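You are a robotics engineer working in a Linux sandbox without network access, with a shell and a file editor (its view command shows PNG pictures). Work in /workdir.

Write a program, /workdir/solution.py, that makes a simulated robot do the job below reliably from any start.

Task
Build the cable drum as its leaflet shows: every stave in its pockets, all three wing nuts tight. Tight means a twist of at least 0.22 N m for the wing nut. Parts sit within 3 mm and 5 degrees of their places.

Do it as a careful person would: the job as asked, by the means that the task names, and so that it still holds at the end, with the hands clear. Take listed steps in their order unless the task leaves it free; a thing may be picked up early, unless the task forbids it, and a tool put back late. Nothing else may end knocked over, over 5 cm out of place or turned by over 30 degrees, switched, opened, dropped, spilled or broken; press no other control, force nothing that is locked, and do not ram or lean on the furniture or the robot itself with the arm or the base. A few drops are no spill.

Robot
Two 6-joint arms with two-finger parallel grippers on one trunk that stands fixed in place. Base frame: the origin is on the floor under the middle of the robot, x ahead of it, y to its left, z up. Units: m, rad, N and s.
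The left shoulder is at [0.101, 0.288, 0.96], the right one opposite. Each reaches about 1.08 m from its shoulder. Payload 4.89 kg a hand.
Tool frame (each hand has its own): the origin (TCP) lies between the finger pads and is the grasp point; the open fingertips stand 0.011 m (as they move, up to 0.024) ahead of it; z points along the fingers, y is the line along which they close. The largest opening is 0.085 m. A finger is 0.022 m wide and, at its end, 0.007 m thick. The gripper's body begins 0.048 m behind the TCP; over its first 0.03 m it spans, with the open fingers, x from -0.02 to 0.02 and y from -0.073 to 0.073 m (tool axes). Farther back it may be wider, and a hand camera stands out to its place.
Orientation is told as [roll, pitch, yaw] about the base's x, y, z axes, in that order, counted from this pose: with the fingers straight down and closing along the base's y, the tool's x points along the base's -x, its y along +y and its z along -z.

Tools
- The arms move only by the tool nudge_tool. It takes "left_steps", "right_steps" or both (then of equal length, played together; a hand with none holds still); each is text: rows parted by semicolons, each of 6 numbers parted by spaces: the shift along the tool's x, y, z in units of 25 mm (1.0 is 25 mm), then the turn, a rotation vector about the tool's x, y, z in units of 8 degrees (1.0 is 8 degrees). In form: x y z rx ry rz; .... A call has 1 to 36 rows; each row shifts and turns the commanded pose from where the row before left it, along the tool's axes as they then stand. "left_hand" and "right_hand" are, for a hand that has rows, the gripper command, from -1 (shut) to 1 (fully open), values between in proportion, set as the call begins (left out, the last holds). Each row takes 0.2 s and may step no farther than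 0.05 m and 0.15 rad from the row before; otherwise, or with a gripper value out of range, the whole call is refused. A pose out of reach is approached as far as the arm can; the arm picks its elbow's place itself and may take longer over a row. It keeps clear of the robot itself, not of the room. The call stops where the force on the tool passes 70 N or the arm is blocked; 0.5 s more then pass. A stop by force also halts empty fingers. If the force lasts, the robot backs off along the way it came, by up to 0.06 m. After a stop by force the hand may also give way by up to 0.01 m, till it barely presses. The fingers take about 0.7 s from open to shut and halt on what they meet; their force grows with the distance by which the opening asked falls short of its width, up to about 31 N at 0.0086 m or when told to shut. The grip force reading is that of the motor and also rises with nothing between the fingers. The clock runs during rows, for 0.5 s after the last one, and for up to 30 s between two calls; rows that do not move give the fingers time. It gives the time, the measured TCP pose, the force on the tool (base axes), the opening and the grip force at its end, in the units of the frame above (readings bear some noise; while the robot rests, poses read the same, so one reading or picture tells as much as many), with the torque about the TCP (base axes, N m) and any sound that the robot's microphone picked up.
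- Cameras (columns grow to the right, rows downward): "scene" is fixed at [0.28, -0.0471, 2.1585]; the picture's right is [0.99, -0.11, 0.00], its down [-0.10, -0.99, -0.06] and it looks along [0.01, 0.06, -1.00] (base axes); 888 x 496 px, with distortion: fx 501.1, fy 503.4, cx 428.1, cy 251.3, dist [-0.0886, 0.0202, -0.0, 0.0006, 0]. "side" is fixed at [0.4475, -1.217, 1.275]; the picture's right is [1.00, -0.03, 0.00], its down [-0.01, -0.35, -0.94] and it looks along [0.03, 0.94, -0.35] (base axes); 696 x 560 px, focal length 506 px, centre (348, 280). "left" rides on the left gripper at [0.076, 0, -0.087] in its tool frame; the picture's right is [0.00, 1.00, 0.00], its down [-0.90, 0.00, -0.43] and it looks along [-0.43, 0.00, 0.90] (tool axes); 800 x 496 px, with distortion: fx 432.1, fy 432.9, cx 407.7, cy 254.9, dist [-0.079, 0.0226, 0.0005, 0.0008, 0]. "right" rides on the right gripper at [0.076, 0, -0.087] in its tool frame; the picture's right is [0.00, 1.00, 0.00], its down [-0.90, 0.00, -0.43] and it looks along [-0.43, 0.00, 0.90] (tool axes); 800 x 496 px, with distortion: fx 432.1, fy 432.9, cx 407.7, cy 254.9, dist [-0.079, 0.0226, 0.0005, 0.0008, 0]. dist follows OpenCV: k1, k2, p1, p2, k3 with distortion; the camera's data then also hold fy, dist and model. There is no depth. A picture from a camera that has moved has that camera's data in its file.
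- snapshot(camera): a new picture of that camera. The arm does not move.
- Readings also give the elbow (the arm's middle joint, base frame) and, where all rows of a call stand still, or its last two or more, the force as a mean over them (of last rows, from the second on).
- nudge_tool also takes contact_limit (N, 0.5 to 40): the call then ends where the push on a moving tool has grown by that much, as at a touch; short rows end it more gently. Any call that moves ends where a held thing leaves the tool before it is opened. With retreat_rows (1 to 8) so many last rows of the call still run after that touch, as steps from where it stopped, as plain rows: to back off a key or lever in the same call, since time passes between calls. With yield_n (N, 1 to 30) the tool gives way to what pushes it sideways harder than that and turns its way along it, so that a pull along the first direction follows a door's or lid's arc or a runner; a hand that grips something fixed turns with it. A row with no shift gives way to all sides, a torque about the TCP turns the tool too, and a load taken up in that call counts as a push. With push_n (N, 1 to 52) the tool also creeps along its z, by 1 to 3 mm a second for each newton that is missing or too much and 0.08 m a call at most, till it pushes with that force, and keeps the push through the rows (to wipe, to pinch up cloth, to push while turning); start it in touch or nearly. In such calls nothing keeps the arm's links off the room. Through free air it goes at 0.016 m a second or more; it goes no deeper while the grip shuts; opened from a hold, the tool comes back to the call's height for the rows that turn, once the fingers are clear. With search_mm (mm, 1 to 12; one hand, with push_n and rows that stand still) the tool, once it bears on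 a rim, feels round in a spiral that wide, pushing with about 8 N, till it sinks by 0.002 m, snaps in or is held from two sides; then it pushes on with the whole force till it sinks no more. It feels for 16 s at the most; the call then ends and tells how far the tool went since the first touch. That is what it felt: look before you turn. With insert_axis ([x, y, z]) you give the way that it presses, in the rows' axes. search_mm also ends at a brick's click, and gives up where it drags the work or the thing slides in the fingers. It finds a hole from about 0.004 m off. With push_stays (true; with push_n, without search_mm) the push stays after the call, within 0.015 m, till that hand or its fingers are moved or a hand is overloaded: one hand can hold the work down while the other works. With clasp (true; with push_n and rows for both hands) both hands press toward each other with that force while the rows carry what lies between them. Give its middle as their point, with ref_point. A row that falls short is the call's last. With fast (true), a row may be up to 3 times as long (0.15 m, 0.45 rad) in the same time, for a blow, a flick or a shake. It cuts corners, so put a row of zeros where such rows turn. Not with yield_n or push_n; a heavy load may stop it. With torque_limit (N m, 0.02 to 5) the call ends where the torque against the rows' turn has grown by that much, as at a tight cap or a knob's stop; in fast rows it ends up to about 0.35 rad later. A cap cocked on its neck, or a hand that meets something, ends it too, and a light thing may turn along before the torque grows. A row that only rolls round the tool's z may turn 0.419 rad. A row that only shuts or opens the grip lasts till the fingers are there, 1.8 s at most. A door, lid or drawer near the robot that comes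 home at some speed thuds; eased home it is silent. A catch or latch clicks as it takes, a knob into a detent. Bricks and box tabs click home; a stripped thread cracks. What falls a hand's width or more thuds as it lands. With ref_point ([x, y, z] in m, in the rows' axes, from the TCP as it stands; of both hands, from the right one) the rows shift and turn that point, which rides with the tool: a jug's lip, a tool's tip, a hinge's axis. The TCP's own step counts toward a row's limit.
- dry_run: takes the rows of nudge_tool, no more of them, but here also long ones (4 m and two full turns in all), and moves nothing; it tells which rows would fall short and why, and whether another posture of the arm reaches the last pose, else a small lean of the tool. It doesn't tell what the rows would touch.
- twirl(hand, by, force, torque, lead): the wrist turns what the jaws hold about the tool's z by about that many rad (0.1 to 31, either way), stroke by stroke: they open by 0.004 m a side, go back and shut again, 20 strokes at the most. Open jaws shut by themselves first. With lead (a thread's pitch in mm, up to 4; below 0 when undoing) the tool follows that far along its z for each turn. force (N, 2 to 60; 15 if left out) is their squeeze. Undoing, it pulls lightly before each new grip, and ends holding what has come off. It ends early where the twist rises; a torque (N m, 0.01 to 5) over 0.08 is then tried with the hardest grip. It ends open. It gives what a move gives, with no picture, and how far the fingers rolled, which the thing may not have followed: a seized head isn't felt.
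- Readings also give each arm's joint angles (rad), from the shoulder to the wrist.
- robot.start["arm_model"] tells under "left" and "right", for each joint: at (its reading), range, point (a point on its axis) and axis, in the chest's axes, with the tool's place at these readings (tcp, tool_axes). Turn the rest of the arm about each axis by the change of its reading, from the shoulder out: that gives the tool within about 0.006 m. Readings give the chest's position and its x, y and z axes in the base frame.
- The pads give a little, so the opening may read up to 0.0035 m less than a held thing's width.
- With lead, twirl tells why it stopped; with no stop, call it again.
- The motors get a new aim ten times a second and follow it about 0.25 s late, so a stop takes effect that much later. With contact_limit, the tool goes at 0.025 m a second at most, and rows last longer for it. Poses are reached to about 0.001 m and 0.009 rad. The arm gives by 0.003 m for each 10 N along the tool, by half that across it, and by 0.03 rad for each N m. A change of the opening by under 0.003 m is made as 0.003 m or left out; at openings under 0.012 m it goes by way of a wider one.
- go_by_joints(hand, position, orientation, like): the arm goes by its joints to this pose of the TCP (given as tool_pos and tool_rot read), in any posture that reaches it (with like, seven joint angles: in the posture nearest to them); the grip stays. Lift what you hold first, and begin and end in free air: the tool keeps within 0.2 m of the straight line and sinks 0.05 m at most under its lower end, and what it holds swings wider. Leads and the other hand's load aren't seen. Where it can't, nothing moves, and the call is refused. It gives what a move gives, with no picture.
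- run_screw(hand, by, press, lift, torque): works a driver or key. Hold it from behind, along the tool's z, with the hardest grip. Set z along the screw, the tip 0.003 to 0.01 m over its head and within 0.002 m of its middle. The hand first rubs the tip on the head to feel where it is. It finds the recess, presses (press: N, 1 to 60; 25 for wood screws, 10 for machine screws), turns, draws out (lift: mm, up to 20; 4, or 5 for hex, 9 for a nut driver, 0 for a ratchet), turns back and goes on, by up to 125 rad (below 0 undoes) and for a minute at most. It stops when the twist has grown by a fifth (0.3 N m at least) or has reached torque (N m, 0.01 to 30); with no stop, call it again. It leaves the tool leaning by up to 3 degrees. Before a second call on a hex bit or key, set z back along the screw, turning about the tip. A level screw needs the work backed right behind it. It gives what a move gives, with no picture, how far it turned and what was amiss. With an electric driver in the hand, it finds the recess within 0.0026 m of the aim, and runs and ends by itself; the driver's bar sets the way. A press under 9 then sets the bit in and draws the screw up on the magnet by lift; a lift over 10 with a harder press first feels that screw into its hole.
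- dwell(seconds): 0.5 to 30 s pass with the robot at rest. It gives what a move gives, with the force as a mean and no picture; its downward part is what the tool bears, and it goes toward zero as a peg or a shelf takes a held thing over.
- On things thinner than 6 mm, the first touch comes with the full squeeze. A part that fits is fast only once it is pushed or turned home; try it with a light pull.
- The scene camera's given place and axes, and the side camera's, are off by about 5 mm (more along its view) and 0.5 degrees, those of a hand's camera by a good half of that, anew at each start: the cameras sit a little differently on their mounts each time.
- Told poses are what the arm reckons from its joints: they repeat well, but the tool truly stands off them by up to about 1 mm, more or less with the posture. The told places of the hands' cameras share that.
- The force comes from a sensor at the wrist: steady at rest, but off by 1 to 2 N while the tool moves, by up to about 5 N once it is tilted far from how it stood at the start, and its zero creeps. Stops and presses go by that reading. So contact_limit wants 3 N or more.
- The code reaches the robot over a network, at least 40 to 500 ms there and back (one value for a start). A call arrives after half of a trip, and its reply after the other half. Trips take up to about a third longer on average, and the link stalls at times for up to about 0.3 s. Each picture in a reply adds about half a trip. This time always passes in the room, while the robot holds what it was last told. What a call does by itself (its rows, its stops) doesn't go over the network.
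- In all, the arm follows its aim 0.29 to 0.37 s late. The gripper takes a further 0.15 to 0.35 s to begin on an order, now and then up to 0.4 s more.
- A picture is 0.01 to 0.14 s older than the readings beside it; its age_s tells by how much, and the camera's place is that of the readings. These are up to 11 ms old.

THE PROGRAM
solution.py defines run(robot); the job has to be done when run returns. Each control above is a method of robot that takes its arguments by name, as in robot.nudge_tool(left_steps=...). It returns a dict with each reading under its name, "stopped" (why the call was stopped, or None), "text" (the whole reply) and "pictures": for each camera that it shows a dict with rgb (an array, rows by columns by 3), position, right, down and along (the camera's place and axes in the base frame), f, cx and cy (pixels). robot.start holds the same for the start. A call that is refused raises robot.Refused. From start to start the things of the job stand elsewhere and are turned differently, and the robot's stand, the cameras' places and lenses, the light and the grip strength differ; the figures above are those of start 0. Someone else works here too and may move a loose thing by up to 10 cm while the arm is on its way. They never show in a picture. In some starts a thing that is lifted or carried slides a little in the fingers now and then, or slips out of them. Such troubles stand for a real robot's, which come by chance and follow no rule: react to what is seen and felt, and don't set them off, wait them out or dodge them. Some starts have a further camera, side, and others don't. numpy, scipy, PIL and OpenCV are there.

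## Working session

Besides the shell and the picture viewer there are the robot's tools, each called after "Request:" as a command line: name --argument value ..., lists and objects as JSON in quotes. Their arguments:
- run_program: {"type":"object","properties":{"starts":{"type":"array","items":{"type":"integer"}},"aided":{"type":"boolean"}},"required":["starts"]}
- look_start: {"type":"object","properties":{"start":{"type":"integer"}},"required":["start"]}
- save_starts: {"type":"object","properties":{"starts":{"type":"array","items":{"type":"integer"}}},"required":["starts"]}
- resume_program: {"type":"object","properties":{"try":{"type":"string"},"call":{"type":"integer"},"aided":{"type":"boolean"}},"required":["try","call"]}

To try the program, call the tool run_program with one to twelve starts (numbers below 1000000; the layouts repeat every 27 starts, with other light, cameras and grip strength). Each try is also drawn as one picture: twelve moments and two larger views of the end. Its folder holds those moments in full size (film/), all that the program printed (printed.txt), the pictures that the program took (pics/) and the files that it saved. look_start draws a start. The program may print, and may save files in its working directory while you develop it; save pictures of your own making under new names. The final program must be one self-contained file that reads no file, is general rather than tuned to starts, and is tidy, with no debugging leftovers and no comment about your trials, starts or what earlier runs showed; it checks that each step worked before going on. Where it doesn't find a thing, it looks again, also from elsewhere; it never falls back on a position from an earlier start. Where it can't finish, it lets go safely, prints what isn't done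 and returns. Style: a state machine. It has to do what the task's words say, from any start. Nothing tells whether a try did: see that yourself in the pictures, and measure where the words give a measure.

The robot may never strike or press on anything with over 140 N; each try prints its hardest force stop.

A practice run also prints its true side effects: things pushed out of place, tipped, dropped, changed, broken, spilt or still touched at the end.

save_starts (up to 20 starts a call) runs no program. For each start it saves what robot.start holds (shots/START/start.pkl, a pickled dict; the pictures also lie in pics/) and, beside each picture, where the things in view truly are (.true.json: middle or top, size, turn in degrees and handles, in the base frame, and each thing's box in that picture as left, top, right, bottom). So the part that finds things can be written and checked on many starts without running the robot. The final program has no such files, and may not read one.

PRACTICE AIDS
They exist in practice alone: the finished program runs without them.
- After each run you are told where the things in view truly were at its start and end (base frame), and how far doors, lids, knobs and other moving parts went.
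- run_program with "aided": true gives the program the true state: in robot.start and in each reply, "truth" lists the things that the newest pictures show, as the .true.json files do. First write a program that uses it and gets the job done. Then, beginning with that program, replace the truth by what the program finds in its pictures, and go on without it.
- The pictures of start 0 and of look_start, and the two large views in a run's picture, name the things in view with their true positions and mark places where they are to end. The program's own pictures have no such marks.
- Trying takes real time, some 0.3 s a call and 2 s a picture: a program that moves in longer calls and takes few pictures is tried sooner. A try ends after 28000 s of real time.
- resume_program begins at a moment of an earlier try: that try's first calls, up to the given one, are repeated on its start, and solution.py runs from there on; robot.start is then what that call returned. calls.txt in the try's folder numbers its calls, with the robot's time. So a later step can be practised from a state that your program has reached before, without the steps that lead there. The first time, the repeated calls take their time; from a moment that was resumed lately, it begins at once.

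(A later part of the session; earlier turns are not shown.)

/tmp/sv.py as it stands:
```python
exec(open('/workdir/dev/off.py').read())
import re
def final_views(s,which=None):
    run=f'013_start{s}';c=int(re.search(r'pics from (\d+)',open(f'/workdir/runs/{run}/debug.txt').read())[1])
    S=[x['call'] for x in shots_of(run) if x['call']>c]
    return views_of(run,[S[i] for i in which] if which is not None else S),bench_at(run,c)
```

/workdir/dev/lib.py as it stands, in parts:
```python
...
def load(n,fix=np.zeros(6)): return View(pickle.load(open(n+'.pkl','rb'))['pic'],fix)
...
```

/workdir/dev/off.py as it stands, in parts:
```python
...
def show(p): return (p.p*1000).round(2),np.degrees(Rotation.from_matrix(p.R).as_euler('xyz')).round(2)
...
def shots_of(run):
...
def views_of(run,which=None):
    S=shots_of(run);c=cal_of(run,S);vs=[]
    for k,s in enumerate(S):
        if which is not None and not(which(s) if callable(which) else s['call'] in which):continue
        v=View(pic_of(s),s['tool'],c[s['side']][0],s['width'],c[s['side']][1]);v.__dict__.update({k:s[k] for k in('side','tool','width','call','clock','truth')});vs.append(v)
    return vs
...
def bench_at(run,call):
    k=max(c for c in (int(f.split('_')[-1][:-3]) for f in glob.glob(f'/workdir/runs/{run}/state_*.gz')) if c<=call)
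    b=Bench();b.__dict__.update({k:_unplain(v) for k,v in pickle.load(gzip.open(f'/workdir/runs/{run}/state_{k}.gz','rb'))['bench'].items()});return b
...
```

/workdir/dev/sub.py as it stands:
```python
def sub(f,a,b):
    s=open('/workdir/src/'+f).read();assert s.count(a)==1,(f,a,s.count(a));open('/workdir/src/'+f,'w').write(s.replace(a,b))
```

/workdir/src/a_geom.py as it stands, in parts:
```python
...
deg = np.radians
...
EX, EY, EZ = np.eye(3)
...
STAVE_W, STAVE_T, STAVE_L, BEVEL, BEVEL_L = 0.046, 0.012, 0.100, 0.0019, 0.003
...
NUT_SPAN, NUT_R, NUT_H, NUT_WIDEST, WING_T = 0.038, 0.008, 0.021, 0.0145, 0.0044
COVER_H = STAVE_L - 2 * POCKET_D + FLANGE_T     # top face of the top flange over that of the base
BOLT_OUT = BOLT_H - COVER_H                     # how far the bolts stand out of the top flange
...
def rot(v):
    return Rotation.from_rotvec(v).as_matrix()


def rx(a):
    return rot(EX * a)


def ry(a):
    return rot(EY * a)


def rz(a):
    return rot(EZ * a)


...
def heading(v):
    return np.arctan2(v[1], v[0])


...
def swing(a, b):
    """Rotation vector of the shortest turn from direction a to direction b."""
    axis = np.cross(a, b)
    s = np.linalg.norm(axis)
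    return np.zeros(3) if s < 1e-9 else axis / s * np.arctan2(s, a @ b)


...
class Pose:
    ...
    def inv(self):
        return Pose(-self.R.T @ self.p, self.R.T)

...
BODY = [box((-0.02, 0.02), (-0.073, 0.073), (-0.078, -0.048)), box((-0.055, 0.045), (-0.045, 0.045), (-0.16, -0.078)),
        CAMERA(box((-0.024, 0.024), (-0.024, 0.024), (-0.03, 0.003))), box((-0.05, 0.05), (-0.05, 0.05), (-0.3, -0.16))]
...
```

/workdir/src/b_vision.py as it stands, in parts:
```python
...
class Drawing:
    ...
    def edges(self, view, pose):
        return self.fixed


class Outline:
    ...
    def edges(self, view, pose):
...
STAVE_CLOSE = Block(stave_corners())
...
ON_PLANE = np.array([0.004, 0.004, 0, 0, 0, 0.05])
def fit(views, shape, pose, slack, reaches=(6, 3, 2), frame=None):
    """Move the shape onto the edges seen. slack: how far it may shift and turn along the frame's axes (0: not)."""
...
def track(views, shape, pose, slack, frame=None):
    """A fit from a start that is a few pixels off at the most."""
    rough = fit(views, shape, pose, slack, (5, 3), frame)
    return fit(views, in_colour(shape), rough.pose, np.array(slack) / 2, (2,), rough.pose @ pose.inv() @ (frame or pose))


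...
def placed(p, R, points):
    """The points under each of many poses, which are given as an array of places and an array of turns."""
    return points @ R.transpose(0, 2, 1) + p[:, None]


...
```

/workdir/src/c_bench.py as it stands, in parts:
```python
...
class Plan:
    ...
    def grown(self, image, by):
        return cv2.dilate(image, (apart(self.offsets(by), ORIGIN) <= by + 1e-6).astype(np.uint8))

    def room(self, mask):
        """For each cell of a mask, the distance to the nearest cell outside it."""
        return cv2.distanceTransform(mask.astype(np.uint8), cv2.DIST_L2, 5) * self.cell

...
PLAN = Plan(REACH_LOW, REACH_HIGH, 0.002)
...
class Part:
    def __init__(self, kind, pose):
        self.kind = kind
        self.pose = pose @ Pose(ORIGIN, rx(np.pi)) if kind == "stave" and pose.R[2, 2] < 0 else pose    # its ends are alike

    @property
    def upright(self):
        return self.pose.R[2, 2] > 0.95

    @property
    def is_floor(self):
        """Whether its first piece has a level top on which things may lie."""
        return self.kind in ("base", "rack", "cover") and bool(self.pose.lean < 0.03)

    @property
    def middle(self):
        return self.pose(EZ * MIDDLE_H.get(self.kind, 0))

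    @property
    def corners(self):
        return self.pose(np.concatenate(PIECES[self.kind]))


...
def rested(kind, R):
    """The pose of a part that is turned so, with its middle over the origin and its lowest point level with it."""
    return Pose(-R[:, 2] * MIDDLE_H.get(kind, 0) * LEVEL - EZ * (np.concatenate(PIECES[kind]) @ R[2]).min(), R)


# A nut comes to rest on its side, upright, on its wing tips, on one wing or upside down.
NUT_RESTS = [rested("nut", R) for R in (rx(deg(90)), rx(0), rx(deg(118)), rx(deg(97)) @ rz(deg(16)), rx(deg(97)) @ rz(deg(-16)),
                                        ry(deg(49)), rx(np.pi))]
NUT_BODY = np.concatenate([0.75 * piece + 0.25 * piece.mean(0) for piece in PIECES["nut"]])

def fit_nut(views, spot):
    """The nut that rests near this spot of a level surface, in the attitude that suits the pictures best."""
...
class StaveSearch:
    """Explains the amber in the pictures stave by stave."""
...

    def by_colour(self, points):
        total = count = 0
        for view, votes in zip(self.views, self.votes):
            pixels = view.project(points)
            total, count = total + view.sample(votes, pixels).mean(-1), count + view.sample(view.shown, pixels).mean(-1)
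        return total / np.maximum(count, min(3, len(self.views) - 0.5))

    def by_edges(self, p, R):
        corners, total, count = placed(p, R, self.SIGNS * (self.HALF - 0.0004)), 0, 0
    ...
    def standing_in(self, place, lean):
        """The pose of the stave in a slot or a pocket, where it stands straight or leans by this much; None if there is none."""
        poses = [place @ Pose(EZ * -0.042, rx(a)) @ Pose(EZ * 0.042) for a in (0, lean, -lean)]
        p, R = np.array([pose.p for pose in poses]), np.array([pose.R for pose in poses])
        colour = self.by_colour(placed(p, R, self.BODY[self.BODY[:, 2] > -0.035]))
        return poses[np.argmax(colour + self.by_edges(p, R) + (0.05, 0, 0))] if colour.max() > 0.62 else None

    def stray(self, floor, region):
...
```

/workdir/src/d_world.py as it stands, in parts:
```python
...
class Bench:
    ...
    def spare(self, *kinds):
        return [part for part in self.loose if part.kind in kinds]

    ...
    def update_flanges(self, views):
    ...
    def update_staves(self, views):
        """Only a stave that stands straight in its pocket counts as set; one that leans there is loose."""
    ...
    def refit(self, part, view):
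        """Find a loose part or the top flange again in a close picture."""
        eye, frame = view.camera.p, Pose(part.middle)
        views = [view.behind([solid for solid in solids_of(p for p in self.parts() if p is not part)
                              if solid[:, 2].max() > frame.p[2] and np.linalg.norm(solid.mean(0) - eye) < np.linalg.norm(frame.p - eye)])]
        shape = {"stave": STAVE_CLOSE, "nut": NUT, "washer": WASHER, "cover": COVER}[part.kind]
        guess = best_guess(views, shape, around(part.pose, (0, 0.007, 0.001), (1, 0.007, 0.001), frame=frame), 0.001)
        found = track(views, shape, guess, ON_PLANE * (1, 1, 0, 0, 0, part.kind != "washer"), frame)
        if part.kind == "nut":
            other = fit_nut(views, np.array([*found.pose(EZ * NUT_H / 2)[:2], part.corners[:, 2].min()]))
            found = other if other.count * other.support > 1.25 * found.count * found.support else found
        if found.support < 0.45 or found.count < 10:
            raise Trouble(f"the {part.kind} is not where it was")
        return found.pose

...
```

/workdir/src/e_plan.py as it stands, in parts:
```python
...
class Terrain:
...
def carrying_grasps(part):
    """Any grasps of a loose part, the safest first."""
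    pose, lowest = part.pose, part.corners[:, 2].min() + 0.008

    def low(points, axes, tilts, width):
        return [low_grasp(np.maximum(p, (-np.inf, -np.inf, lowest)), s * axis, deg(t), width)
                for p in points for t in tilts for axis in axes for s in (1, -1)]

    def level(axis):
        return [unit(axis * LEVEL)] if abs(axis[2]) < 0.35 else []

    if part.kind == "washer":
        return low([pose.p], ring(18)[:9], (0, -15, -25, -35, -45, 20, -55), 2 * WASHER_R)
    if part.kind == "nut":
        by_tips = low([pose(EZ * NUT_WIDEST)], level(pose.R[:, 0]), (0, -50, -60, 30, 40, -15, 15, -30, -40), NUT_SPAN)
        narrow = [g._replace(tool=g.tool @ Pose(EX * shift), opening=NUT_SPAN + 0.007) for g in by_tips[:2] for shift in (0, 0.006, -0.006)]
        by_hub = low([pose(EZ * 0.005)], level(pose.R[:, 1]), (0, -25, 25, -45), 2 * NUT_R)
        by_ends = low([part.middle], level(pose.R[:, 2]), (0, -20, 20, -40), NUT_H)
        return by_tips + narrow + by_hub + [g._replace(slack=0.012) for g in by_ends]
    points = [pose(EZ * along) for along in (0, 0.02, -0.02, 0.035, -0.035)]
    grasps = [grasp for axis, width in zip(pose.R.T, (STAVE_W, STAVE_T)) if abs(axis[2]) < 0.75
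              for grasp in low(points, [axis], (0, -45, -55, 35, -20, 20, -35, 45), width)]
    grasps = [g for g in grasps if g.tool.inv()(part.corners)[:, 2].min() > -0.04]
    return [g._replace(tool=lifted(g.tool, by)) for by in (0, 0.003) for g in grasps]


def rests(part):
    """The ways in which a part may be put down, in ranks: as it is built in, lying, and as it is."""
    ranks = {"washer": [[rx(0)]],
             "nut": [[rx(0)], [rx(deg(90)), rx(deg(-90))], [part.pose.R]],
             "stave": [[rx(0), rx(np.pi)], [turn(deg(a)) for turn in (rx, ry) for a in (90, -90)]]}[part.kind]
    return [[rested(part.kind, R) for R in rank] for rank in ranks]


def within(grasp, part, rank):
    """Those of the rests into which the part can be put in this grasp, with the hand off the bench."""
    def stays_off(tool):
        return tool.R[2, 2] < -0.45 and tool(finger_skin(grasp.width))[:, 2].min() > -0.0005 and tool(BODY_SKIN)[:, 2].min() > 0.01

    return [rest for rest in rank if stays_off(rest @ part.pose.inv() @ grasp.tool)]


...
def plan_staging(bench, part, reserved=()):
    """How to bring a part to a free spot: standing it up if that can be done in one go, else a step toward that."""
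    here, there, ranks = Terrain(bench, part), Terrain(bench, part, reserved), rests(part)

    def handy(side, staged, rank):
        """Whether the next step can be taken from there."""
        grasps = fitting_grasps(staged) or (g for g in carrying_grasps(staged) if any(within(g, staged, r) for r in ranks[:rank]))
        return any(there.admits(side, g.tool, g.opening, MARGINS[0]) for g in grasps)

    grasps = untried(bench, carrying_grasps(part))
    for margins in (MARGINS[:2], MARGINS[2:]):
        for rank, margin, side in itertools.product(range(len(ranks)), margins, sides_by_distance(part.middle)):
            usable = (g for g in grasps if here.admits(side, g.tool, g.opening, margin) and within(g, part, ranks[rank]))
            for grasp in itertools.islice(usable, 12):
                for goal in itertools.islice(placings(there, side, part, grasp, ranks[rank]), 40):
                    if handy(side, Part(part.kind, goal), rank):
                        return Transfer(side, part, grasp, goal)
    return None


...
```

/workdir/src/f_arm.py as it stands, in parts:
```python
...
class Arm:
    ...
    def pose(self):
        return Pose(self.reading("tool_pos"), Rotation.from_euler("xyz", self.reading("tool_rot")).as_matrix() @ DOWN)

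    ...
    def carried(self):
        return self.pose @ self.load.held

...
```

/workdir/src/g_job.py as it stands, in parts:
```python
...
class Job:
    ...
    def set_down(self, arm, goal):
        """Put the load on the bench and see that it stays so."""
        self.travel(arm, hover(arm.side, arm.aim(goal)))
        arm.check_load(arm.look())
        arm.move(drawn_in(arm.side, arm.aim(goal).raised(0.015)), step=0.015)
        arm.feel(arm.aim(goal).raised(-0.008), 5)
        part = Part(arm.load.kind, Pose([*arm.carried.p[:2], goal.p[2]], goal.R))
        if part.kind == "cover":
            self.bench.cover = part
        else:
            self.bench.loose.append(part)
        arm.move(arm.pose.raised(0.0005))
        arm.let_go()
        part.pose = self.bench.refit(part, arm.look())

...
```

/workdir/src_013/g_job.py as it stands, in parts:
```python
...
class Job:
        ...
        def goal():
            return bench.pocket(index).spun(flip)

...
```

```bash
cd /workdir && cp -r src src_014 && cat > /tmp/e.py <<'EOF'
exec(open('/workdir/dev/sub.py').read())
sub('c_bench.py',"""# A nut comes to rest on its side, upright, on its wing tips, on one wing or upside down.
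NUT_RESTS = [rested("nut", R) for R in (rx(deg(90)), rx(0), rx(deg(118)), rx(deg(97)) @ rz(deg(16)), rx(deg(97)) @ rz(deg(-16)),
                                        ry(deg(49)), rx(np.pi))]
""","""# A nut rests on its side, upright, on its wing tips, rolled toward a wing, on one wing or upside down: tilt and roll.
NUT_RESTS = [rested("nut", rx(deg(tilt)) @ rz(deg(roll)))
             for tilt, roll in ((90, 0), (0, 0), (119, 0), (90, 18), (90, -18), (90, 9), (90, -9), (49, 90), (180, 0))]
""")
sub('c_bench.py',"""    @property
    def is_floor(self):""","""    @property
    def roll(self):
        \"\"\"Its turn about its own z axis, counted from where its x axis is level.\"\"\"
        return np.arctan2(*self.pose.R[2, :2])

    @property
    def is_floor(self):""")
sub('d_world.py',"""        found = track(views, shape, guess, ON_PLANE * (1, 1, 0, 0, 0, part.kind != "washer"), frame)
        if part.kind == "nut":
            other = fit_nut(views, np.array([*found.pose(EZ * NUT_H / 2)[:2], part.corners[:, 2].min()]))
            found = other if other.count * other.support > 1.25 * found.count * found.support else found
""","""        slack = ON_PLANE * (1, 1, 0, 0, 0, part.kind != "washer")
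        found = track(views, shape, guess, slack, frame)
        if part.kind == "nut":
            other = track(views, shape, fit_nut(views, np.array([*frame.p[:2], part.corners[:, 2].min()])).pose, slack, frame)
            found = other if other.count * other.support > 1.1 * found.count * found.support else found
""")
sub('e_plan.py',"""        by_tips = low([pose(EZ * NUT_WIDEST)], level(pose.R[:, 0]), (0, -50, -60, 30, 40, -15, 15, -30, -40), NUT_SPAN)
""","""        tilts = (0, 15, 30, -30, -40, -50, 40, -15, -60) if abs(pose.R[2, 0]) < 0.1 else (0,)     # a low tip needs a level pad
        by_tips = low([pose(EZ * NUT_WIDEST)], level(pose.R[:, 0]), tilts, NUT_SPAN)
""")
sub('e_plan.py',"""        by_ends = low([part.middle], level(pose.R[:, 2]), (0, -20, 20, -40), NUT_H)
        return by_tips + narrow + by_hub + [g._replace(slack=0.012) for g in by_ends]
""","""        by_wing = [g._replace(opening=0.017) for s in sorted((1, -1), key=lambda s: -s * pose.R[2, 0])
                   for g in low([pose(WING_END * (s, 1, 1))], level(pose.R @ (WING_ACROSS * (s, 1, 1))), (0,), WING_W)]
        by_ends = low([part.middle], level(pose.R[:, 2]), (0, -20, 20, -40), NUT_H)
        return by_tips + narrow + by_hub + by_wing + [g._replace(slack=0.012) for g in by_ends]
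""")
sub('a_geom.py',"""COVER_H = STAVE_L""","""WING_W, WING_END, WING_ACROSS = 0.0096, np.array([0.0166, 0, 0.0191]), np.array([0.848, 0, -0.53])
COVER_H = STAVE_L""")
sub('e_plan.py',"""    \"\"\"The ways in which a part may be put down, in ranks: as it is built in, lying, and as it is.\"\"\"
    ranks = {"washer": [[rx(0)]],
             "nut": [[rx(0)], [rx(deg(90)), rx(deg(-90))], [part.pose.R]],
""","""    \"\"\"The ways in which a part may be put down, in ranks: to stand, to lie, and as it is.\"\"\"
    ranks = {"washer": [[rx(0)]],
             "nut": [[rx(deg(tilt)) @ rz(part.roll) for tilt in tilts] for tilts in ((0, 15, 30), (90,))] + [[part.pose.R]],
""")
sub('e_plan.py',"""def within(grasp, part, rank):""","""def settled(kind, pose):
    \"\"\"The part once it is let go in this pose: a nut that leans a little rocks onto its base.\"\"\"
    part = Part(kind, pose)
    if kind == "nut" and pose.R[2, 2] > 0.8:
        part.pose = Pose([*pose.p[:2], part.corners[:, 2].min()], rot(swing(pose.R[:, 2], EZ)) @ pose.R)
    return part


def within(grasp, part, rank):""")
sub('e_plan.py',"handy(side, Part(part.kind, goal), rank)","handy(side, settled(part.kind, goal), rank)")
sub('g_job.py',"part = Part(arm.load.kind, Pose([*arm.carried.p[:2], goal.p[2]], goal.R))","part = settled(arm.load.kind, Pose([*arm.carried.p[:2], goal.p[2]], goal.R))")
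EOF
python3 /tmp/e.py; cat > /tmp/t8.py <<'EOF'
exec(open('/workdir/dev/off.py').read())
def tell(t,t0): print('%.1fs'%(time.time()-t0),*((t.side,'tilt %.0f roll %.0f'%(np.degrees(np.arccos(t.part.pose.R[2,2])),np.degrees(t.part.roll)),show(t.part.pose)[0],'grasp',*show(t.grasp.tool),t.grasp.width,'goal',t.goal.p.round(3),'tilt %.0f'%np.degrees(np.arccos(t.goal.R[2,2])),'tool',show(t.goal@t.part.pose.inv()@t.grasp.tool)[1]) if t else ('NONE',)))
for run,c in (('014_start23',566),('014_start24',19),('014_start24',511),('014_start21',19)):
    b=bench_at(run,c)
    for p in b.spare('nut'):
        p0=p.pose
        for k in (0,2,3):
            p.pose=Pose([*Part('nut',p0).middle[:2],b.z],rz(heading(p0.R[:,2])+np.pi/2))@NUT_RESTS[k]
            t0=time.time();tell(plan_staging(b,p),t0)
        p.pose=p0
EOF
python3 /tmp/t8.py; cat dev/fake.py
```

```text
0.4s left tilt 90 roll 0 [829.77 373.61 748.92] grasp [804.6  371.   766.87] [-180.      0.   -165.08] 0.0096 goal [0.829 0.407 0.749] tilt 90 tool [-180.      0.   -167.01]
0.2s left tilt 119 roll 0 [828.87 372.65 752.53] grasp [805.34 371.78 766.27] [-180.      0.   -161.74] 0.0096 goal [0.829 0.407 0.749] tilt 90 tool [-165.11  -25.18 -167.01]
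0.1s left tilt 90 roll 18 [829.77 373.61 748.9 ] grasp [805.2  370.44 766.27] [ 180.      0.   -166.38] 0.0096 goal [0.829 0.407 0.749] tilt 90 tool [-180.      0.   -168.31]
0.1s left tilt 90 roll 0 [667.38  23.83 747.82] grasp [679.7   31.47 764.18] [180.    0.   31.8] 0.038 goal [0.671 0.04  0.744] tilt 30 tool [180. -60.   0.]
0.1s left tilt 119 roll 0 [668.5   24.52 751.42] grasp [684.54  34.47 765.95] [180.   30.   31.8] 0.038 goal [0.671 0.04  0.744] tilt 30 tool [180. -59.   0.]
0.1s left tilt 90 roll 18 [667.38  23.83 747.79] grasp [679.7   31.47 764.15] [180.    0.   31.8] 0.038 goal [0.669 0.04  0.744] tilt 30 tool [180. -60.   0.]
0.1s left tilt 90 roll 0 [649.33 140.61 747.82] grasp [636.32 134.19 764.18] [-180.      0.   -153.73] 0.038 goal [0.638 0.141 0.744] tilt 30 tool [180. -60. -90.]
0.1s left tilt 119 roll 0 [648.14 140.02 751.42] grasp [631.22 131.67 765.95] [-180.     30.   -153.73] 0.038 goal [0.638 0.141 0.744] tilt 30 tool [180. -59. -90.]
0.1s left tilt 90 roll 18 [649.33 140.61 747.79] grasp [636.32 134.19 764.15] [-180.      0.   -153.73] 0.038 goal [0.638 0.141 0.744] tilt 30 tool [180. -60. -90.]
0.1s left tilt 90 roll 0 [744.28 398.37 747.82] grasp [739.   411.87 764.18] [-180.      0.    111.35] 0.038 goal [0.72  0.431 0.744] tilt 30 tool [180. -60.  90.]
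0.2s left tilt 119 roll 0 [743.8  399.6  751.42] grasp [739.18 411.41 763.58] [180.     0.   -68.65] 0.038 goal [0.72  0.426 0.748] tilt 90 tool [-180.   29.  -90.]
0.1s left tilt 90 roll 18 [744.28 398.37 747.79] grasp [739.   411.87 764.15] [-180.      0.    111.35] 0.038 goal [0.72  0.431 0.744] tilt 30 tool [180. -60.  90.]
0.1s left tilt 90 roll 0 [744.45 398.6  747.82] grasp [738.78 411.94 764.18] [180.     0.   113.04] 0.038 goal [0.74  0.403 0.744] tilt 30 tool [180. -60.  90.]
0.2s left tilt 119 roll 0 [743.94 399.81 751.42] grasp [738.98 411.48 763.58] [180.     0.   -66.96] 0.038 goal [0.74  0.398 0.748] tilt 90 tool [180.  29. -90.]
0.1s left tilt 90 roll 18 [744.45 398.6  747.79] grasp [738.78 411.94 764.15] [180.     0.   113.04] 0.038 goal [0.74  0.403 0.744] tilt 30 tool [180. -60.  90.]
0.1s NONE
0.1s NONE
0.1s NONE
0.1s left tilt 90 roll 0 [692.08 120.17 748.03] grasp [681.19 110.6  764.39] [-180.      0.   -138.72] 0.038 goal [0.68  0.117 0.744] tilt 30 tool [180. -60. -90.]
0.2s left tilt 119 roll 0 [691.09 119.3  751.63] grasp [676.91 106.84 766.16] [-180.     30.   -138.72] 0.038 goal [0.68  0.117 0.744] tilt 30 tool [-180.  -59.  -90.]
0.1s left tilt 90 roll 18 [692.08 120.17 748.  ] grasp [681.19 110.6  764.36] [-180.      0.   -138.72] 0.038 goal [0.68  0.117 0.744] tilt 30 tool [180. -60. -90.]
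0.1s right tilt 90 roll 0 [629.11 -35.13 748.03] grasp [642.88 -39.66 764.39] [180.     0.   -18.19] 0.038 goal [ 0.643 -0.038  0.744] tilt 30 tool [180. -60.   0.]
0.2s right tilt 119 roll 0 [630.36 -35.55 751.63] grasp [642.41 -39.5  763.79] [180.     0.   161.81] 0.038 goal [ 0.638 -0.042  0.748] tilt 90 tool [-180.    29.  -157.5]
0.1s right tilt 90 roll 18 [629.11 -35.13 748.  ] grasp [642.88 -39.66 764.36] [180.     0.   -18.19] 0.038 goal [ 0.643 -0.038  0.744] tilt 30 tool [180. -60.   0.]
exec(open('/workdir/dev/off.py').read())
import gzip,traceback
def surveyed(s,fresh=False):
    f=f'/workdir/runs/009_start{s}/bench2.gz';b=Bench()
    if fresh or not os.path.exists(f):
        b.update(views_of(f'009_start{s}'));pickle.dump({k:_plain(v) for k,v in b.__dict__.items()},gzip.open(f,'wb',1))
    b.__dict__.update({k:_unplain(v) for k,v in pickle.load(gzip.open(f,'rb')).items()});b.z_felt=True
    return b
class Fake:
    class Refused(Exception):pass
    def __init__(s):
        s.start={};s.t=0;s.P={};s.job=None;s.warn={};s.state=None;s.n=0
        for h in MIRROR:s.set(h,Pose(MIRROR[h]@(0.53,-0.4,1.05),DOWN));s.start[h+'_width']=OPEN;s.start[h+'_wrist_torque']=np.zeros(3);s.start[h+'_finger_force']=0
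    def set(s,h,p):
        s.P[h]=p;s.start[h+'_tool_pos']=p.p;s.start[h+'_tool_rot']=Rotation.from_matrix(p.R@DOWN).as_euler('xyz')
    def nudge_tool(s,**k):
        h='left' if 'left_steps' in k else 'right';p=s.P[h];rows=np.array([[float(x) for x in r.split()] for r in k[h+'_steps'].split(';')])
        if h+'_hand' in k:
            w=(k[h+'_hand']+1)/2*OPEN;s.start[h+'_width']=w if w>0 else (s.job.transfer.grasp.width if s.state.name=='PICK' else 0.008);s.t+=0.7
        T=s.terrain
        for r in rows:
            d,a=r[:3]*0.025,r[3:]*deg(8)
            assert np.linalg.norm(d)<=0.05 and (np.linalg.norm(a)<=0.15 or np.abs(r[:5]).max()<1e-9 and abs(a[2])<0.419),r
            p=p@Pose(d,rot(a));q=posture(h,p)
            if q.stretch>0.814 or abs(q.roll)>3.0 or not 0.4<q.bend<2.75 or not -1.3<q.pitch<1.0: s.warn[s.n,s.state.name,'reach']=np.round(q[:4],3)
            if T and s.state.name!='SET_STAVE' and not T.clears(h,p.raised(0.004),s.start[h+'_width'],0.0015): s.warn[s.n,s.state.name,'hit']=p.p.round(3)
        s.t+=0.2*len(rows)+0.8;s.set(h,p);s.start['stopped']=None;s.start['clock']=s.t
        return s.start
def mock():
    global best_guess
    Arm.check_load=lambda a,v:None
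    def _feel(a,goal,force,step=0.003):
        if step==0.005: a.play(a.line(a.pose,goal,step));return False
        if step==0.002:
            a.n=getattr(a,'n',0)+1;goal=goal.raised(0.006 if a.n%2 else 0.0035)
        else: goal=goal.raised(0.008 if a.robot.state.name=='STAGE' else 0.0055)
        a.play(a.line(a.pose,goal,step));return True
    Arm.feel=_feel
    Bench.refit=lambda b,p,v:p.pose
    Bench.refit_base=lambda b,*a:None
    Bench.refit_bolts=Bench.refit_drum=Bench.update_bolts=lambda b,*a:None
    Bench.find_bolt=lambda b,i,v:b.on_bolt(i)
    class NoView:
        def behind(s,*a):return s
    Arm.look=lambda a:NoView()
    def _tn(j): j.bench.snug|=j.bench.nutted;j.bench.tight|=j.bench.nutted;j.robot.t+=80;return State.CHOOSE
    def _sv(j): j.bench.clutter=j.bench.clutter*((apart(PLAN.xy,j.bench.rack.middle)>0.19)|j.bench.fixtures);return State.CHOOSE
    Job.run_nut=_tn;Job.survey=_sv
    _bg=best_guess
    best_guess=lambda views,shape,guesses,*a: guesses[len(guesses)//2] if isinstance(views[0],NoView) else _bg(views,shape,guesses,*a)
def play(b,verbose=True):
    r=Fake();j=Job(r);r.job=j;j.robot=r;j.bench=b;state=State.CHOOSE;out=[];t0=time.time()
    while state is not State.END:
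        r.state=state;t=j.transfer;r.n+=1
        r.terrain=None if state in(State.CHOOSE,) else Terrain(b,b.base if state is State.MOVE_BASE else t.part if t else None)
        if state is State.STAGE:
            pl=t.goal@t.part.pose.inv()@t.grasp.tool
            out.append(f"{t.side[0]}:{t.part.kind}({t.part.middle[0]*1000:.0f},{t.part.middle[1]*1000:.0f})t{np.degrees(np.arcsin(-t.grasp.tool.R[2,0])):.0f}w{t.grasp.width*1000:.0f}>({t.goal.p[0]*1000:.0f},{t.goal.p[1]*1000:.0f})t{np.degrees(np.arcsin(-pl.R[2,0])):.0f}{'U' if Part(t.part.kind,t.goal).upright else 'L'}")
        elif state is State.MOVE_BASE: out.append('BASE>%s'%(building_site(b)[:2]*1000).round())
        elif state in(State.SET_COVER,State.SET_WASHER,State.START_NUT) or state is State.SET_STAVE and t.side=='right': out.append(t.side[0]+':'+state.name.split('_')[1][0])
        if r.n>250: out.append('LOOP');break
        if state is State.REPORT: break
        try: state=getattr(j,state.name.lower())()
        except Trouble as e: out.append(f'FAIL {state.name} {e}');break
    print(' '.join(out),'t %.0f real %.0f'%(r.t,time.time()-t0),r.warn or '',flush=True)
if __name__=='__main__':
    B={s:surveyed(s) for s in map(int,sys.argv[1:])};mock()
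    for s,b in B.items():
        print('== start',s,'z',round(b.z,4),'rack',*show(b.rack.pose),[len(b.spare(k)) for k in('stave','washer','nut')])
        try: play(b)
        except Exception: traceback.print_exc()
```

```bash
cd /workdir && cat > /tmp/t10.py <<'EOF'
exec(open('/tmp/up.py').read().split("if __name__")[0])
_si=StaveSearch.standing_in
def si(s,place,lean):
    r=_si(s,place,lean)
    if r:
        p,R=r.p[None],r.R[None]
        f=fit(s.views,STAVE_CLOSE,r,[0.001]*3+[0.02]*3,(3,2))
        print('%s%.0f c%.2f e%.2f s%.2f|'%('P' if lean>deg(10) else 'R',np.degrees(r.lean),s.by_colour(placed(p,R,s.BODY[s.BODY[:,2]>-0.035]))[0],s.by_edges(p,R)[0],f.support),end=' ')
    return r
StaveSearch.standing_in=si
def go(run,calls):
    V=views_of(run,calls);b=bench_at(run,calls[0])
    b.cover_home=b.cover.pose;b.fixtures=(b.clutter>0)&(PLAN.grown((PLAN.room(b.clutter>0)>0.035).astype(np.uint8),0.06)>0)
    b.update_flanges(V);b.loose=[];b.missing=lambda k:0;print(run,calls[0],len(V),end=' ');b.update_staves(V);print()
for run,c in (('014_start23',79),('014_start23',99),('014_start22',None),('012_start12',120),('012_start12',249),('012_start5',184)):
    S=shots_of(run)
    if c is None: c=int([l for l in open(f'/workdir/runs/{run}/debug.txt') if 'SURVEY' in l][1].split(']')[0][1:])
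    go(run,[s['call'] for s in S if s['call']>=c][:7])
for s in (13,14,15,16,17,18,19,20):
    V,b=final_views(s,range(7));b.cover_home=b.cover.pose;b.loose=[];b.missing=lambda k:0;print(s,end=' ')
    try: b.update_flanges(V);b.update_staves(V)
    except Trouble as e: print(e)
    T={tuple(np.round(t['centre'],2)):t for v in V for t in v.truth if t['name']=='drum stave'}
    print('\n    ',[(t['centre'],t['tilt']) for t in T.values() if t['tilt']>1 or abs(t['centre'][2]-0.7965)>0.002])
EOF
OMP_NUM_THREADS=1 python3 /tmp/t10.py
```

```text
014_start23 82 7 P12 c0.77 e0.38 s0.35| R0 c1.00 e0.69 s0.58| R0 c1.00 e0.70 s0.60| R0 c1.00 e0.69 s0.58| R0 c1.00 e0.69 s0.56| R0 c1.00 e0.64 s0.52| R0 c1.00 e0.63 s0.58| R0 c0.99 e0.73 s0.58| R0 c1.00 e0.64 s0.40| 
014_start23 101 7 P13 c0.86 e0.34 s0.24| R0 c1.00 e0.69 s0.51| R0 c1.00 e0.65 s0.52| R0 c1.00 e0.70 s0.54| R0 c1.00 e0.68 s0.53| R0 c0.77 e0.58 s0.43| R0 c0.91 e0.56 s0.57| R0 c1.00 e0.76 s0.55| R0 c1.00 e0.68 s0.51| 
014_start22 199 7 P0 c0.97 e0.64 s0.54| P0 c0.98 e0.70 s0.61| P0 c0.66 e0.48 s0.59| P0 c0.94 e0.73 s0.62| P0 c0.99 e0.66 s0.63| P0 c0.97 e0.63 s0.49| 
012_start12 120 7 P0 c0.87 e0.54 s0.55| R0 c1.00 e0.72 s0.64| R0 c1.00 e0.74 s0.61| R0 c0.77 e0.53 s0.63| R0 c0.87 e0.57 s0.69| R0 c0.74 e0.45 s0.67| R0 c0.93 e0.66 s0.79| 
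012_start12 249 7 P0 c0.91 e0.71 s0.62| P0 c0.94 e0.65 s0.71| P0 c1.00 e0.71 s0.67| P0 c0.96 e0.67 s0.58| P0 c0.86 e0.71 s0.59| R0 c1.00 e0.69 s0.65| R0 c1.00 e0.70 s0.71| R0 c1.00 e0.70 s0.73| R0 c1.00 e0.67 s0.75| 
012_start5 184 7 P0 c0.99 e0.65 s0.50| P0 c0.97 e0.62 s0.53| P0 c0.94 e0.73 s0.62| P0 c0.97 e0.76 s0.54| P0 c0.97 e0.64 s0.49| R0 c1.00 e0.66 s0.59| R0 c1.00 e0.61 s0.49| R0 c1.00 e0.70 s0.53| R0 c1.00 e0.68 s0.64| 
13 P0 c0.96 e0.64 s0.70| P0 c1.00 e0.68 s0.63| R0 c1.00 e0.69 s0.63| R9 c1.00 e0.57 s0.60| R0 c1.00 e0.67 s0.64| R9 c1.00 e0.69 s0.53| 
     [([0.749, 0.039, 0.805], 0), ([0.869, 0.164, 0.796], 9), ([0.881, 0.308, 0.796], 9), ([0.917, 0.077, 0.746], 90), ([0.898, 0.123, 0.767], 98)]
14 P0 c0.93 e0.72 s0.59| P0 c0.99 e0.68 s0.68| P0 c0.98 e0.79 s0.58| P0 c0.87 e0.64 s0.59| P13 c0.80 e0.66 s0.55| R0 c1.00 e0.69 s0.68| R0 c1.00 e0.67 s0.69| 
     [([0.811, 0.025, 0.797], 12), ([0.953, -0.078, 0.746], 90), ([0.89, 0.151, 0.812], 0)]Traceback (most recent call last):
  File "/tmp/t10.py", line 20, in <module>
    V,b=final_views(s,range(7));b.cover_home=b.cover.pose;b.loose=[];b.missing=lambda k:0;print(s,end=' ')
        ~~~~~~~~~~~^^^^^^^^^^^^
  File "<string>", line 4, in final_views
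TypeError: 'NoneType' object is not subscriptable
```

```bash
cd /workdir && cat > /tmp/e.py <<'EOF'
exec(open('/workdir/dev/sub.py').read())
sub('c_bench.py',"""    def by_colour(self, points):
        total = count = 0""","""    def by_colour(self, points, quorum=3):
        total = count = 0""")
sub('c_bench.py',"""        return total / np.maximum(count, min(3, len(self.views) - 0.5))

    def by_edges(self, p, R):""","""        return total / np.maximum(count, quorum)

    def by_edges(self, p, R, quorum=3):""")
sub('c_bench.py',"""        return total / np.maximum(count, min(3, len(self.views) - 0.5))
""","""        return total / np.maximum(count, quorum)
""")
sub('c_bench.py',"""        colour = self.by_colour(placed(p, R, self.BODY[self.BODY[:, 2] > -0.035]))
        return poses[np.argmax(colour + self.by_edges(p, R) + (0.05, 0, 0))] if colour.max() > 0.62 else None
""","""        colour, edges = self.by_colour(placed(p, R, self.BODY[self.BODY[:, 2] > -0.035]), 1.5), self.by_edges(p, R, 1.5)
        best = np.argmax(colour + edges + (0.05, 0, 0))
        return poses[best] if colour[best] > 0.7 and edges[best] > 0.48 else None
""")
EOF
python3 /tmp/e.py; cat > /tmp/t10.py <<'EOF'
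exec(open('/tmp/up.py').read().split("if __name__")[0])
_si=StaveSearch.standing_in
A=[]
def si(s,place,lean):
    r=_si(s,place,lean)
    poses = [place @ Pose(EZ * -0.042, rx(a)) @ Pose(EZ * 0.042) for a in (0, lean, -lean)]
    p, R = np.array([pose.p for pose in poses]), np.array([pose.R for pose in poses])
    c, e = s.by_colour(placed(p, R, s.BODY[s.BODY[:, 2] > -0.035]), 1.5), s.by_edges(p, R, 1.5);k=np.argmax(c+e+(0.05,0,0))
    t=[t for t in T.values() if np.linalg.norm(t['centre']-p[k])<0.004]
    A.append((bool(t),r is not None,c[k],e[k],k,TAG))
    return r
StaveSearch.standing_in=si
def go(V,b,tag):
    global T,TAG
    TAG=tag;T={tuple(np.round(t['centre'],2)):t for v in V for t in v.truth if t['name']=='drum stave'}
    b.cover_home=b.cover.pose;b.update_flanges(V);b.loose=[];b.missing=lambda k:0;b.update_staves(V)
for run,c in (('014_start23',79),('014_start23',99),('014_start22',None),('014_start21',210),('014_start24',211),('012_start11',82),('012_start12',120),('012_start12',249),('012_start5',184),('012_start4',244),('012_start11',259)):
    S=shots_of(run)
    if c is None: c=int([l for l in open(f'/workdir/runs/{run}/debug.txt') if 'SURVEY' in l][1].split(']')[0][1:])
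    go(views_of(run,[s['call'] for s in S if s['call']>=c][:7]),bench_at(run,c),(run,c))
for s in (13,14,16,17,18,19,20):
    try: go(*final_views(s,range(7)),s)
    except Exception as e: print(s,e)
print('true, lowest');[print(a) for a in sorted([a for a in A if a[0]],key=lambda a:min(a[2]-0.7,a[3]-0.48))[:10]]
print('false, highest');[print(a) for a in sorted([a for a in A if not a[0]],key=lambda a:-min(a[2]-0.7,a[3]-0.48))[:14]]
EOF
OMP_NUM_THREADS=1 python3 /tmp/t10.py | sed 's/np.float[0-9]*//g; s/np.int64//g'
```

```text
true, lowest
(True, False, (0.6617138), (0.46740457), (0), ('014_start22', 196))
(True, False, (0.6666667), (0.5049419), (0), ('014_start24', 211))
(True, False, (0.6666667), (0.5298653), (0), ('012_start11', 82))
(True, False, (0.6666667), (0.52724457), (0), ('012_start12', 120))
(True, False, (0.6691962), (0.5282566), (0), ('014_start22', 196))
(True, False, (0.68746847), (0.5559027), (0), ('014_start24', 211))
(True, True, (0.72112477), (0.709027), (0), ('014_start21', 210))
(True, True, (0.7512299), (0.6272469), (2), 19)
(True, True, (0.87349683), (0.5482215), (0), ('012_start12', 120))
(True, True, (1.0), (0.5720721), (2), 13)
false, highest
(False, True, (0.892963), (0.5577589), (2), 19)
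(False, False, (0.76981133), (0.3840008), (2), ('014_start23', 79))
(False, False, (0.85803103), (0.335059), (2), ('014_start23', 99))
(False, False, (0.45525178), (0.38352484), (2), 13)
(False, False, (0.31955984), (0.36344805), (2), 19)
(False, False, (0.23261778), (0.49667624), (2), 14)
(False, False, (0.026017534), (0.5163661), (0), 18)
(False, False, (0.0110783195), (0.45997545), (2), 17)
(False, False, (-0.042440712), (0.32444048), (2), ('014_start23', 99))
(False, False, (-0.074676394), (0.18209766), (0), ('012_start5', 184))
(False, False, (-0.07681241), (0.34861162), (2), 13)
(False, False, (-0.07830232), (0.34002113), (1), ('012_start11', 82))
(False, False, (-0.10971872), (0.34865576), (1), 20)
(False, False, (-0.11204477), (0.47387132), (1), 19)
```

```bash
cd /workdir && cat > /tmp/e.py <<'EOF'
exec(open('/workdir/dev/sub.py').read())
sub('c_bench.py',"""-0.035]), 1.5), self.by_edges(p, R, 1.5)""","""-0.035]), 1), self.by_edges(p, R, 1)""")
sub('c_bench.py',"colour[best] > 0.7 and","colour[best] > 0.62 and")
EOF
python3 /tmp/e.py; sed -i 's/, 1.5)/, 1)/g; s/-0.7,/-0.62,/g; s/\[:14\]/[:6]/; s/\[:10\]/[:6]/' /tmp/t10.py; OMP_NUM_THREADS=1 python3 /tmp/t10.py | sed 's/np.float[0-9]*//g; s/np.int64//g'; awk '/START_NUT/{f=1} f' runs/014_start22/debug.txt | cut -c1-200 | awk 'NR<45 || /TIGHTEN/{f=(/TIGHTEN/?1:f); if(NR<45)print} f' | head -130
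```

```text
true, lowest
(True, True, (0.87349683), (0.5482215), (0), ('012_start12', 120))
(True, True, (1.0), (0.5720721), (2), 13)
(True, True, (0.72112477), (0.709027), (0), ('014_start21', 210))
(True, True, (1.0), (0.5955394), (0), ('012_start11', 82))
(True, True, (0.7512299), (0.6272469), (2), 19)
(True, True, (1.0), (0.6129317), (0), ('012_start5', 184))
false, highest
(False, True, (0.892963), (0.5577589), (2), 19)
(False, False, (0.76981133), (0.3840008), (2), ('014_start23', 79))
(False, False, (0.85803103), (0.335059), (2), ('014_start23', 99))
(False, False, (0.45525178), (0.38352484), (2), 13)
(False, False, (0.31955984), (0.36344805), (2), 19)
(False, False, (0.23261778), (0.49667624), (2), 14)
[303] START_NUT t 642.9 real 1080
     [305] track check_load d [ 0.1 -0.  -0.2] ang 0.5 sup 0.96 68
     [305] held [-0.5 -0.  28.3] [179.5  -0.   89.8]
     [305] track find_bolt d [-0.6  0.6  0. ] ang 0.0 sup 0.55 36
     [305] tip [-0.9 -0.   0. ]
     [307] feel True off [ 0.2 -0.   5.8] F [0.3, -0.8, 1.6] w 0.0378 load [787.1  -0.2 870.4]
     [310] feel True off [-0.6  0.9  2.9] F [-0.5, -0.4, 1.4] w 0.0378 load [788.9   3.2 867.5]
[315] RUN_NUT t 671.3 real 1163
     [316] track find_nut d [ 0.4 -0.   0.7] ang 0.1 sup 1.00 68
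     [316] nut on bolt [-2.1  0.3  4.3] [ 0.   0.  89.7]
     [318] feel False off [ 0.3 -0.5 -0.2] F [-0.6, -0.8, 0.9] w 0.048 load 
     [319] turn 3.15 False roll 2.80 twist 0.03 F [7.5, -1.3, 0.3] w 0.0378 [789.9   2.6 895.1]
     [321] turn 3.14 False roll 2.80 twist 0.04 F [6.8, -1.0, 0.5] w 0.0378 [790.2   2.5 894.8]
     [323] turn 3.14 False roll 2.80 twist 0.04 F [7.1, -1.2, 0.5] w 0.0378 [789.9   2.5 894.5]
     [327] turn 3.14 False roll 2.80 twist 0.03 F [4.6, 0.3, 0.3] w 0.0381 [789.9   2.6 895.7]
     [329] turn 3.14 False roll 2.80 twist 0.05 F [3.7, 0.2, 0.5] w 0.0381 [789.8   2.4 895.6]
     [331] turn 3.14 False roll 2.81 twist 0.04 F [4.8, 0.2, 0.3] w 0.0381 [790.1   2.6 894.9]
     [334] turn 3.14 False roll 2.80 twist 0.04 F [6.5, -0.4, 0.0] w 0.0381 [789.8   2.6 895.2]
     [336] turn 3.14 False roll 2.80 twist 0.05 F [6.1, -0.3, 0.3] w 0.0381 [789.9   2.6 895.1]
     [338] turn 3.15 False roll 2.80 twist 0.03 F [6.3, 0.3, 0.6] w 0.0381 [789.6   2.8 895.1]
     [340] turn 3.14 False roll 2.81 twist 0.08 F [3.5, 1.6, 0.3] w 0.0381 [789.2   3.1 894.9]
     [342] turn 3.14 True roll 0.54 twist -0.13 F [0.3, -0.1, 0.3] w 0.0381 [788.3   3.5 895.9]
     [345] track find_nut d [ 0.4 -0.3 -1.1] ang 0.4 sup 0.97 65
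     [345] nut on bolt [-1.2  0.3 -1. ] [ 0.   0.  35.7]
[345] PICK t 756.2 real 1406 left nut [650.8 300.9 738.5] [ 0.   0.  89.4] grasp [650.8 300.9 766.4] [180.    0.  179.4] 0.038
     [347] track refit d [0.1 0.1 0. ] ang 0.7 sup 0.99 67
     [347] refit nut moved [ 0.1 -0.9  0. ] to [650.8 300.1 738.5] [ 0.   0.  90.1]
     [348] feel False off [ 0.1  0.2 -0.2] F [0.0, -0.4, 0.8] w 0.0483 load 
[350] START_NUT t 768.1 real 1425
     [352] track check_load d [-0.3  0.4 -0.1] ang 0.4 sup 0.97 68
     [352] held [-0.6 -0.1 27.8] [179.8  -0.2  89.7]
     [352] track find_bolt d [-0.8  0.5  0. ] ang 0.0 sup 0.59 39
     [352] tip [-1.  1.  0.]
     [355] feel True off [-0.1 -0.2  5.9] F [0.2, 0.0, 1.7] w 0.0378 load [702.1  20.1 870.4]
     [358] feel True off [-0.3  0.1  2.9] F [-0.8, 0.0, 1.1] w 0.0378 load [704.   22.8 867.4]
[363] RUN_NUT t 797.4 real 1503
     [364] track find_nut d [0.1 0.  0.2] ang 0.0 sup 1.00 68
     [364] nut on bolt [-2.   0.5  5. ] [ 0.   0.  89.6]
     [366] feel False off [0.  0.1 0.1] F [-0.2, -0.3, 1.0] w 0.048 load 
     [367] turn 3.17 False roll 2.80 twist 0.04 F [6.9, -1.5, 0.8] w 0.0378 [705.   22.  895.3]
     [369] turn 3.14 False roll 2.80 twist 0.06 F [6.6, -0.5, 0.1] w 0.0378 [704.8  22.4 894.9]
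     [371] turn 3.14 False roll 2.80 twist 0.04 F [3.6, -1.8, 0.3] w 0.0381 [704.3  22.2 895.4]
     [373] turn 3.14 False roll 2.80 twist 0.05 F [3.5, -1.6, 1.0] w 0.0381 [704.2  22.1 895.1]
     [375] turn 3.15 False roll 2.81 twist 0.05 F [2.7, -1.6, 0.5] w 0.0381 [704.2  22.3 895. ]
[449] TIGHTEN_NUT t 1028.1 real 2075
     [451] track find_nut d [-0.  -0.   0.1] ang 0.0 sup 0.97 57
     [451] nut on bolt [-1.1  0.6 -1.8] [ 0.   0.  35.6]
     [453] feel False off [1.2 0.1 0.1] F [-0.6, 0.0, 0.9] w 0.0182 load 
     [456] turn 3.63 True roll -0.20 twist -0.24 F [-0.2, -0.8, 1.3] w 0.0038 [788.3   3.  897.6]
     [457] turn 0.12 False roll -0.10 twist 0.29 F [0.0, -0.9, 0.8] w 0.0038 [788.3   3.  897.6]
     [458] turn 0.12 False roll 0.02 twist 0.36 F [-0.2, -0.5, 0.4] w 0.0038 [788.3   2.9 897.6]
     [461] track find_nut d [ 0.  -0.1 -0.2] ang 0.1 sup 0.95 57
     [461] nut on bolt [-1.5  0.2 -1.9] [  0.    0.  158.3]
[461] TIGHTEN_NUT t 1049.3 real 2124
     [463] track find_nut d [ 0.4 -0.  -0.6] ang 0.2 sup 0.95 55
     [463] nut on bolt [-0.8  0.4 -1.3] [ 0.   0.  18.7]
     [465] feel False off [ 0.2  0.  -0.2] F [-0.4, -0.3, 1.3] w 0.0179 load 
     [467] turn 3.36 True roll -0.15 twist -0.23 F [-0.5, -0.8, 1.5] w 0.0038 [704.6  21.8 897.7]
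     [468] turn 0.12 False roll -0.06 twist 0.30 F [-0.5, -0.8, 0.7] w 0.0038 [704.6  21.8 897.7]
     [469] turn 0.12 False roll 0.07 twist 0.37 F [-1.1, -0.5, 0.9] w 0.0038 [704.5  21.6 897.7]
     [472] track find_nut d [ 0.2 -0.2 -0.5] ang 2.5 sup 0.83 50
     [472] nut on bolt [-0.9 -0.4 -2.5] [  0.   0. 155.]
[472] TIGHTEN_NUT t 1066.2 real 2166
     [474] track find_nut d [ 0.2 -0.  -0.2] ang 0.1 sup 0.92 54
     [474] nut on bolt [-0.7  0.9 -1.8] [   0.     0.  -173.1]
     [476] feel False off [ 0.3 -0.1  0.3] F [-0.2, -0.5, 1.0] w 0.0179 load 
     [478] turn 3.23 True roll 0.36 twist -0.26 F [-0.7, -1.2, 0.6] w 0.0038 [730.2 -61.5 898. ]
     [479] turn 0.12 False roll 0.45 twist 0.34 F [-0.6, -0.8, 0.8] w 0.0038 [730.2 -61.5 897.9]
     [480] turn 0.12 False roll 0.57 twist 0.39 F [-0.3, -1.3, 1.1] w 0.0038 [730.  -61.6 897.9]
     [483] track find_nut d [ 0.2 -0.3 -0.7] ang 0.2 sup 0.83 50
     [483] nut on bolt [-1.1 -0.1 -2.6] [  0.    0.  121.1]
[483] INSPECT t 1083.7 real 2212
     [485] drum [740.6 -11.9 753.5] [ 0.   0.  17.1]
[485] LEAVE t 1087.1 real 2217
[486] REPORT t 1091.4 real 2222
!! [486] The drum is built.
```

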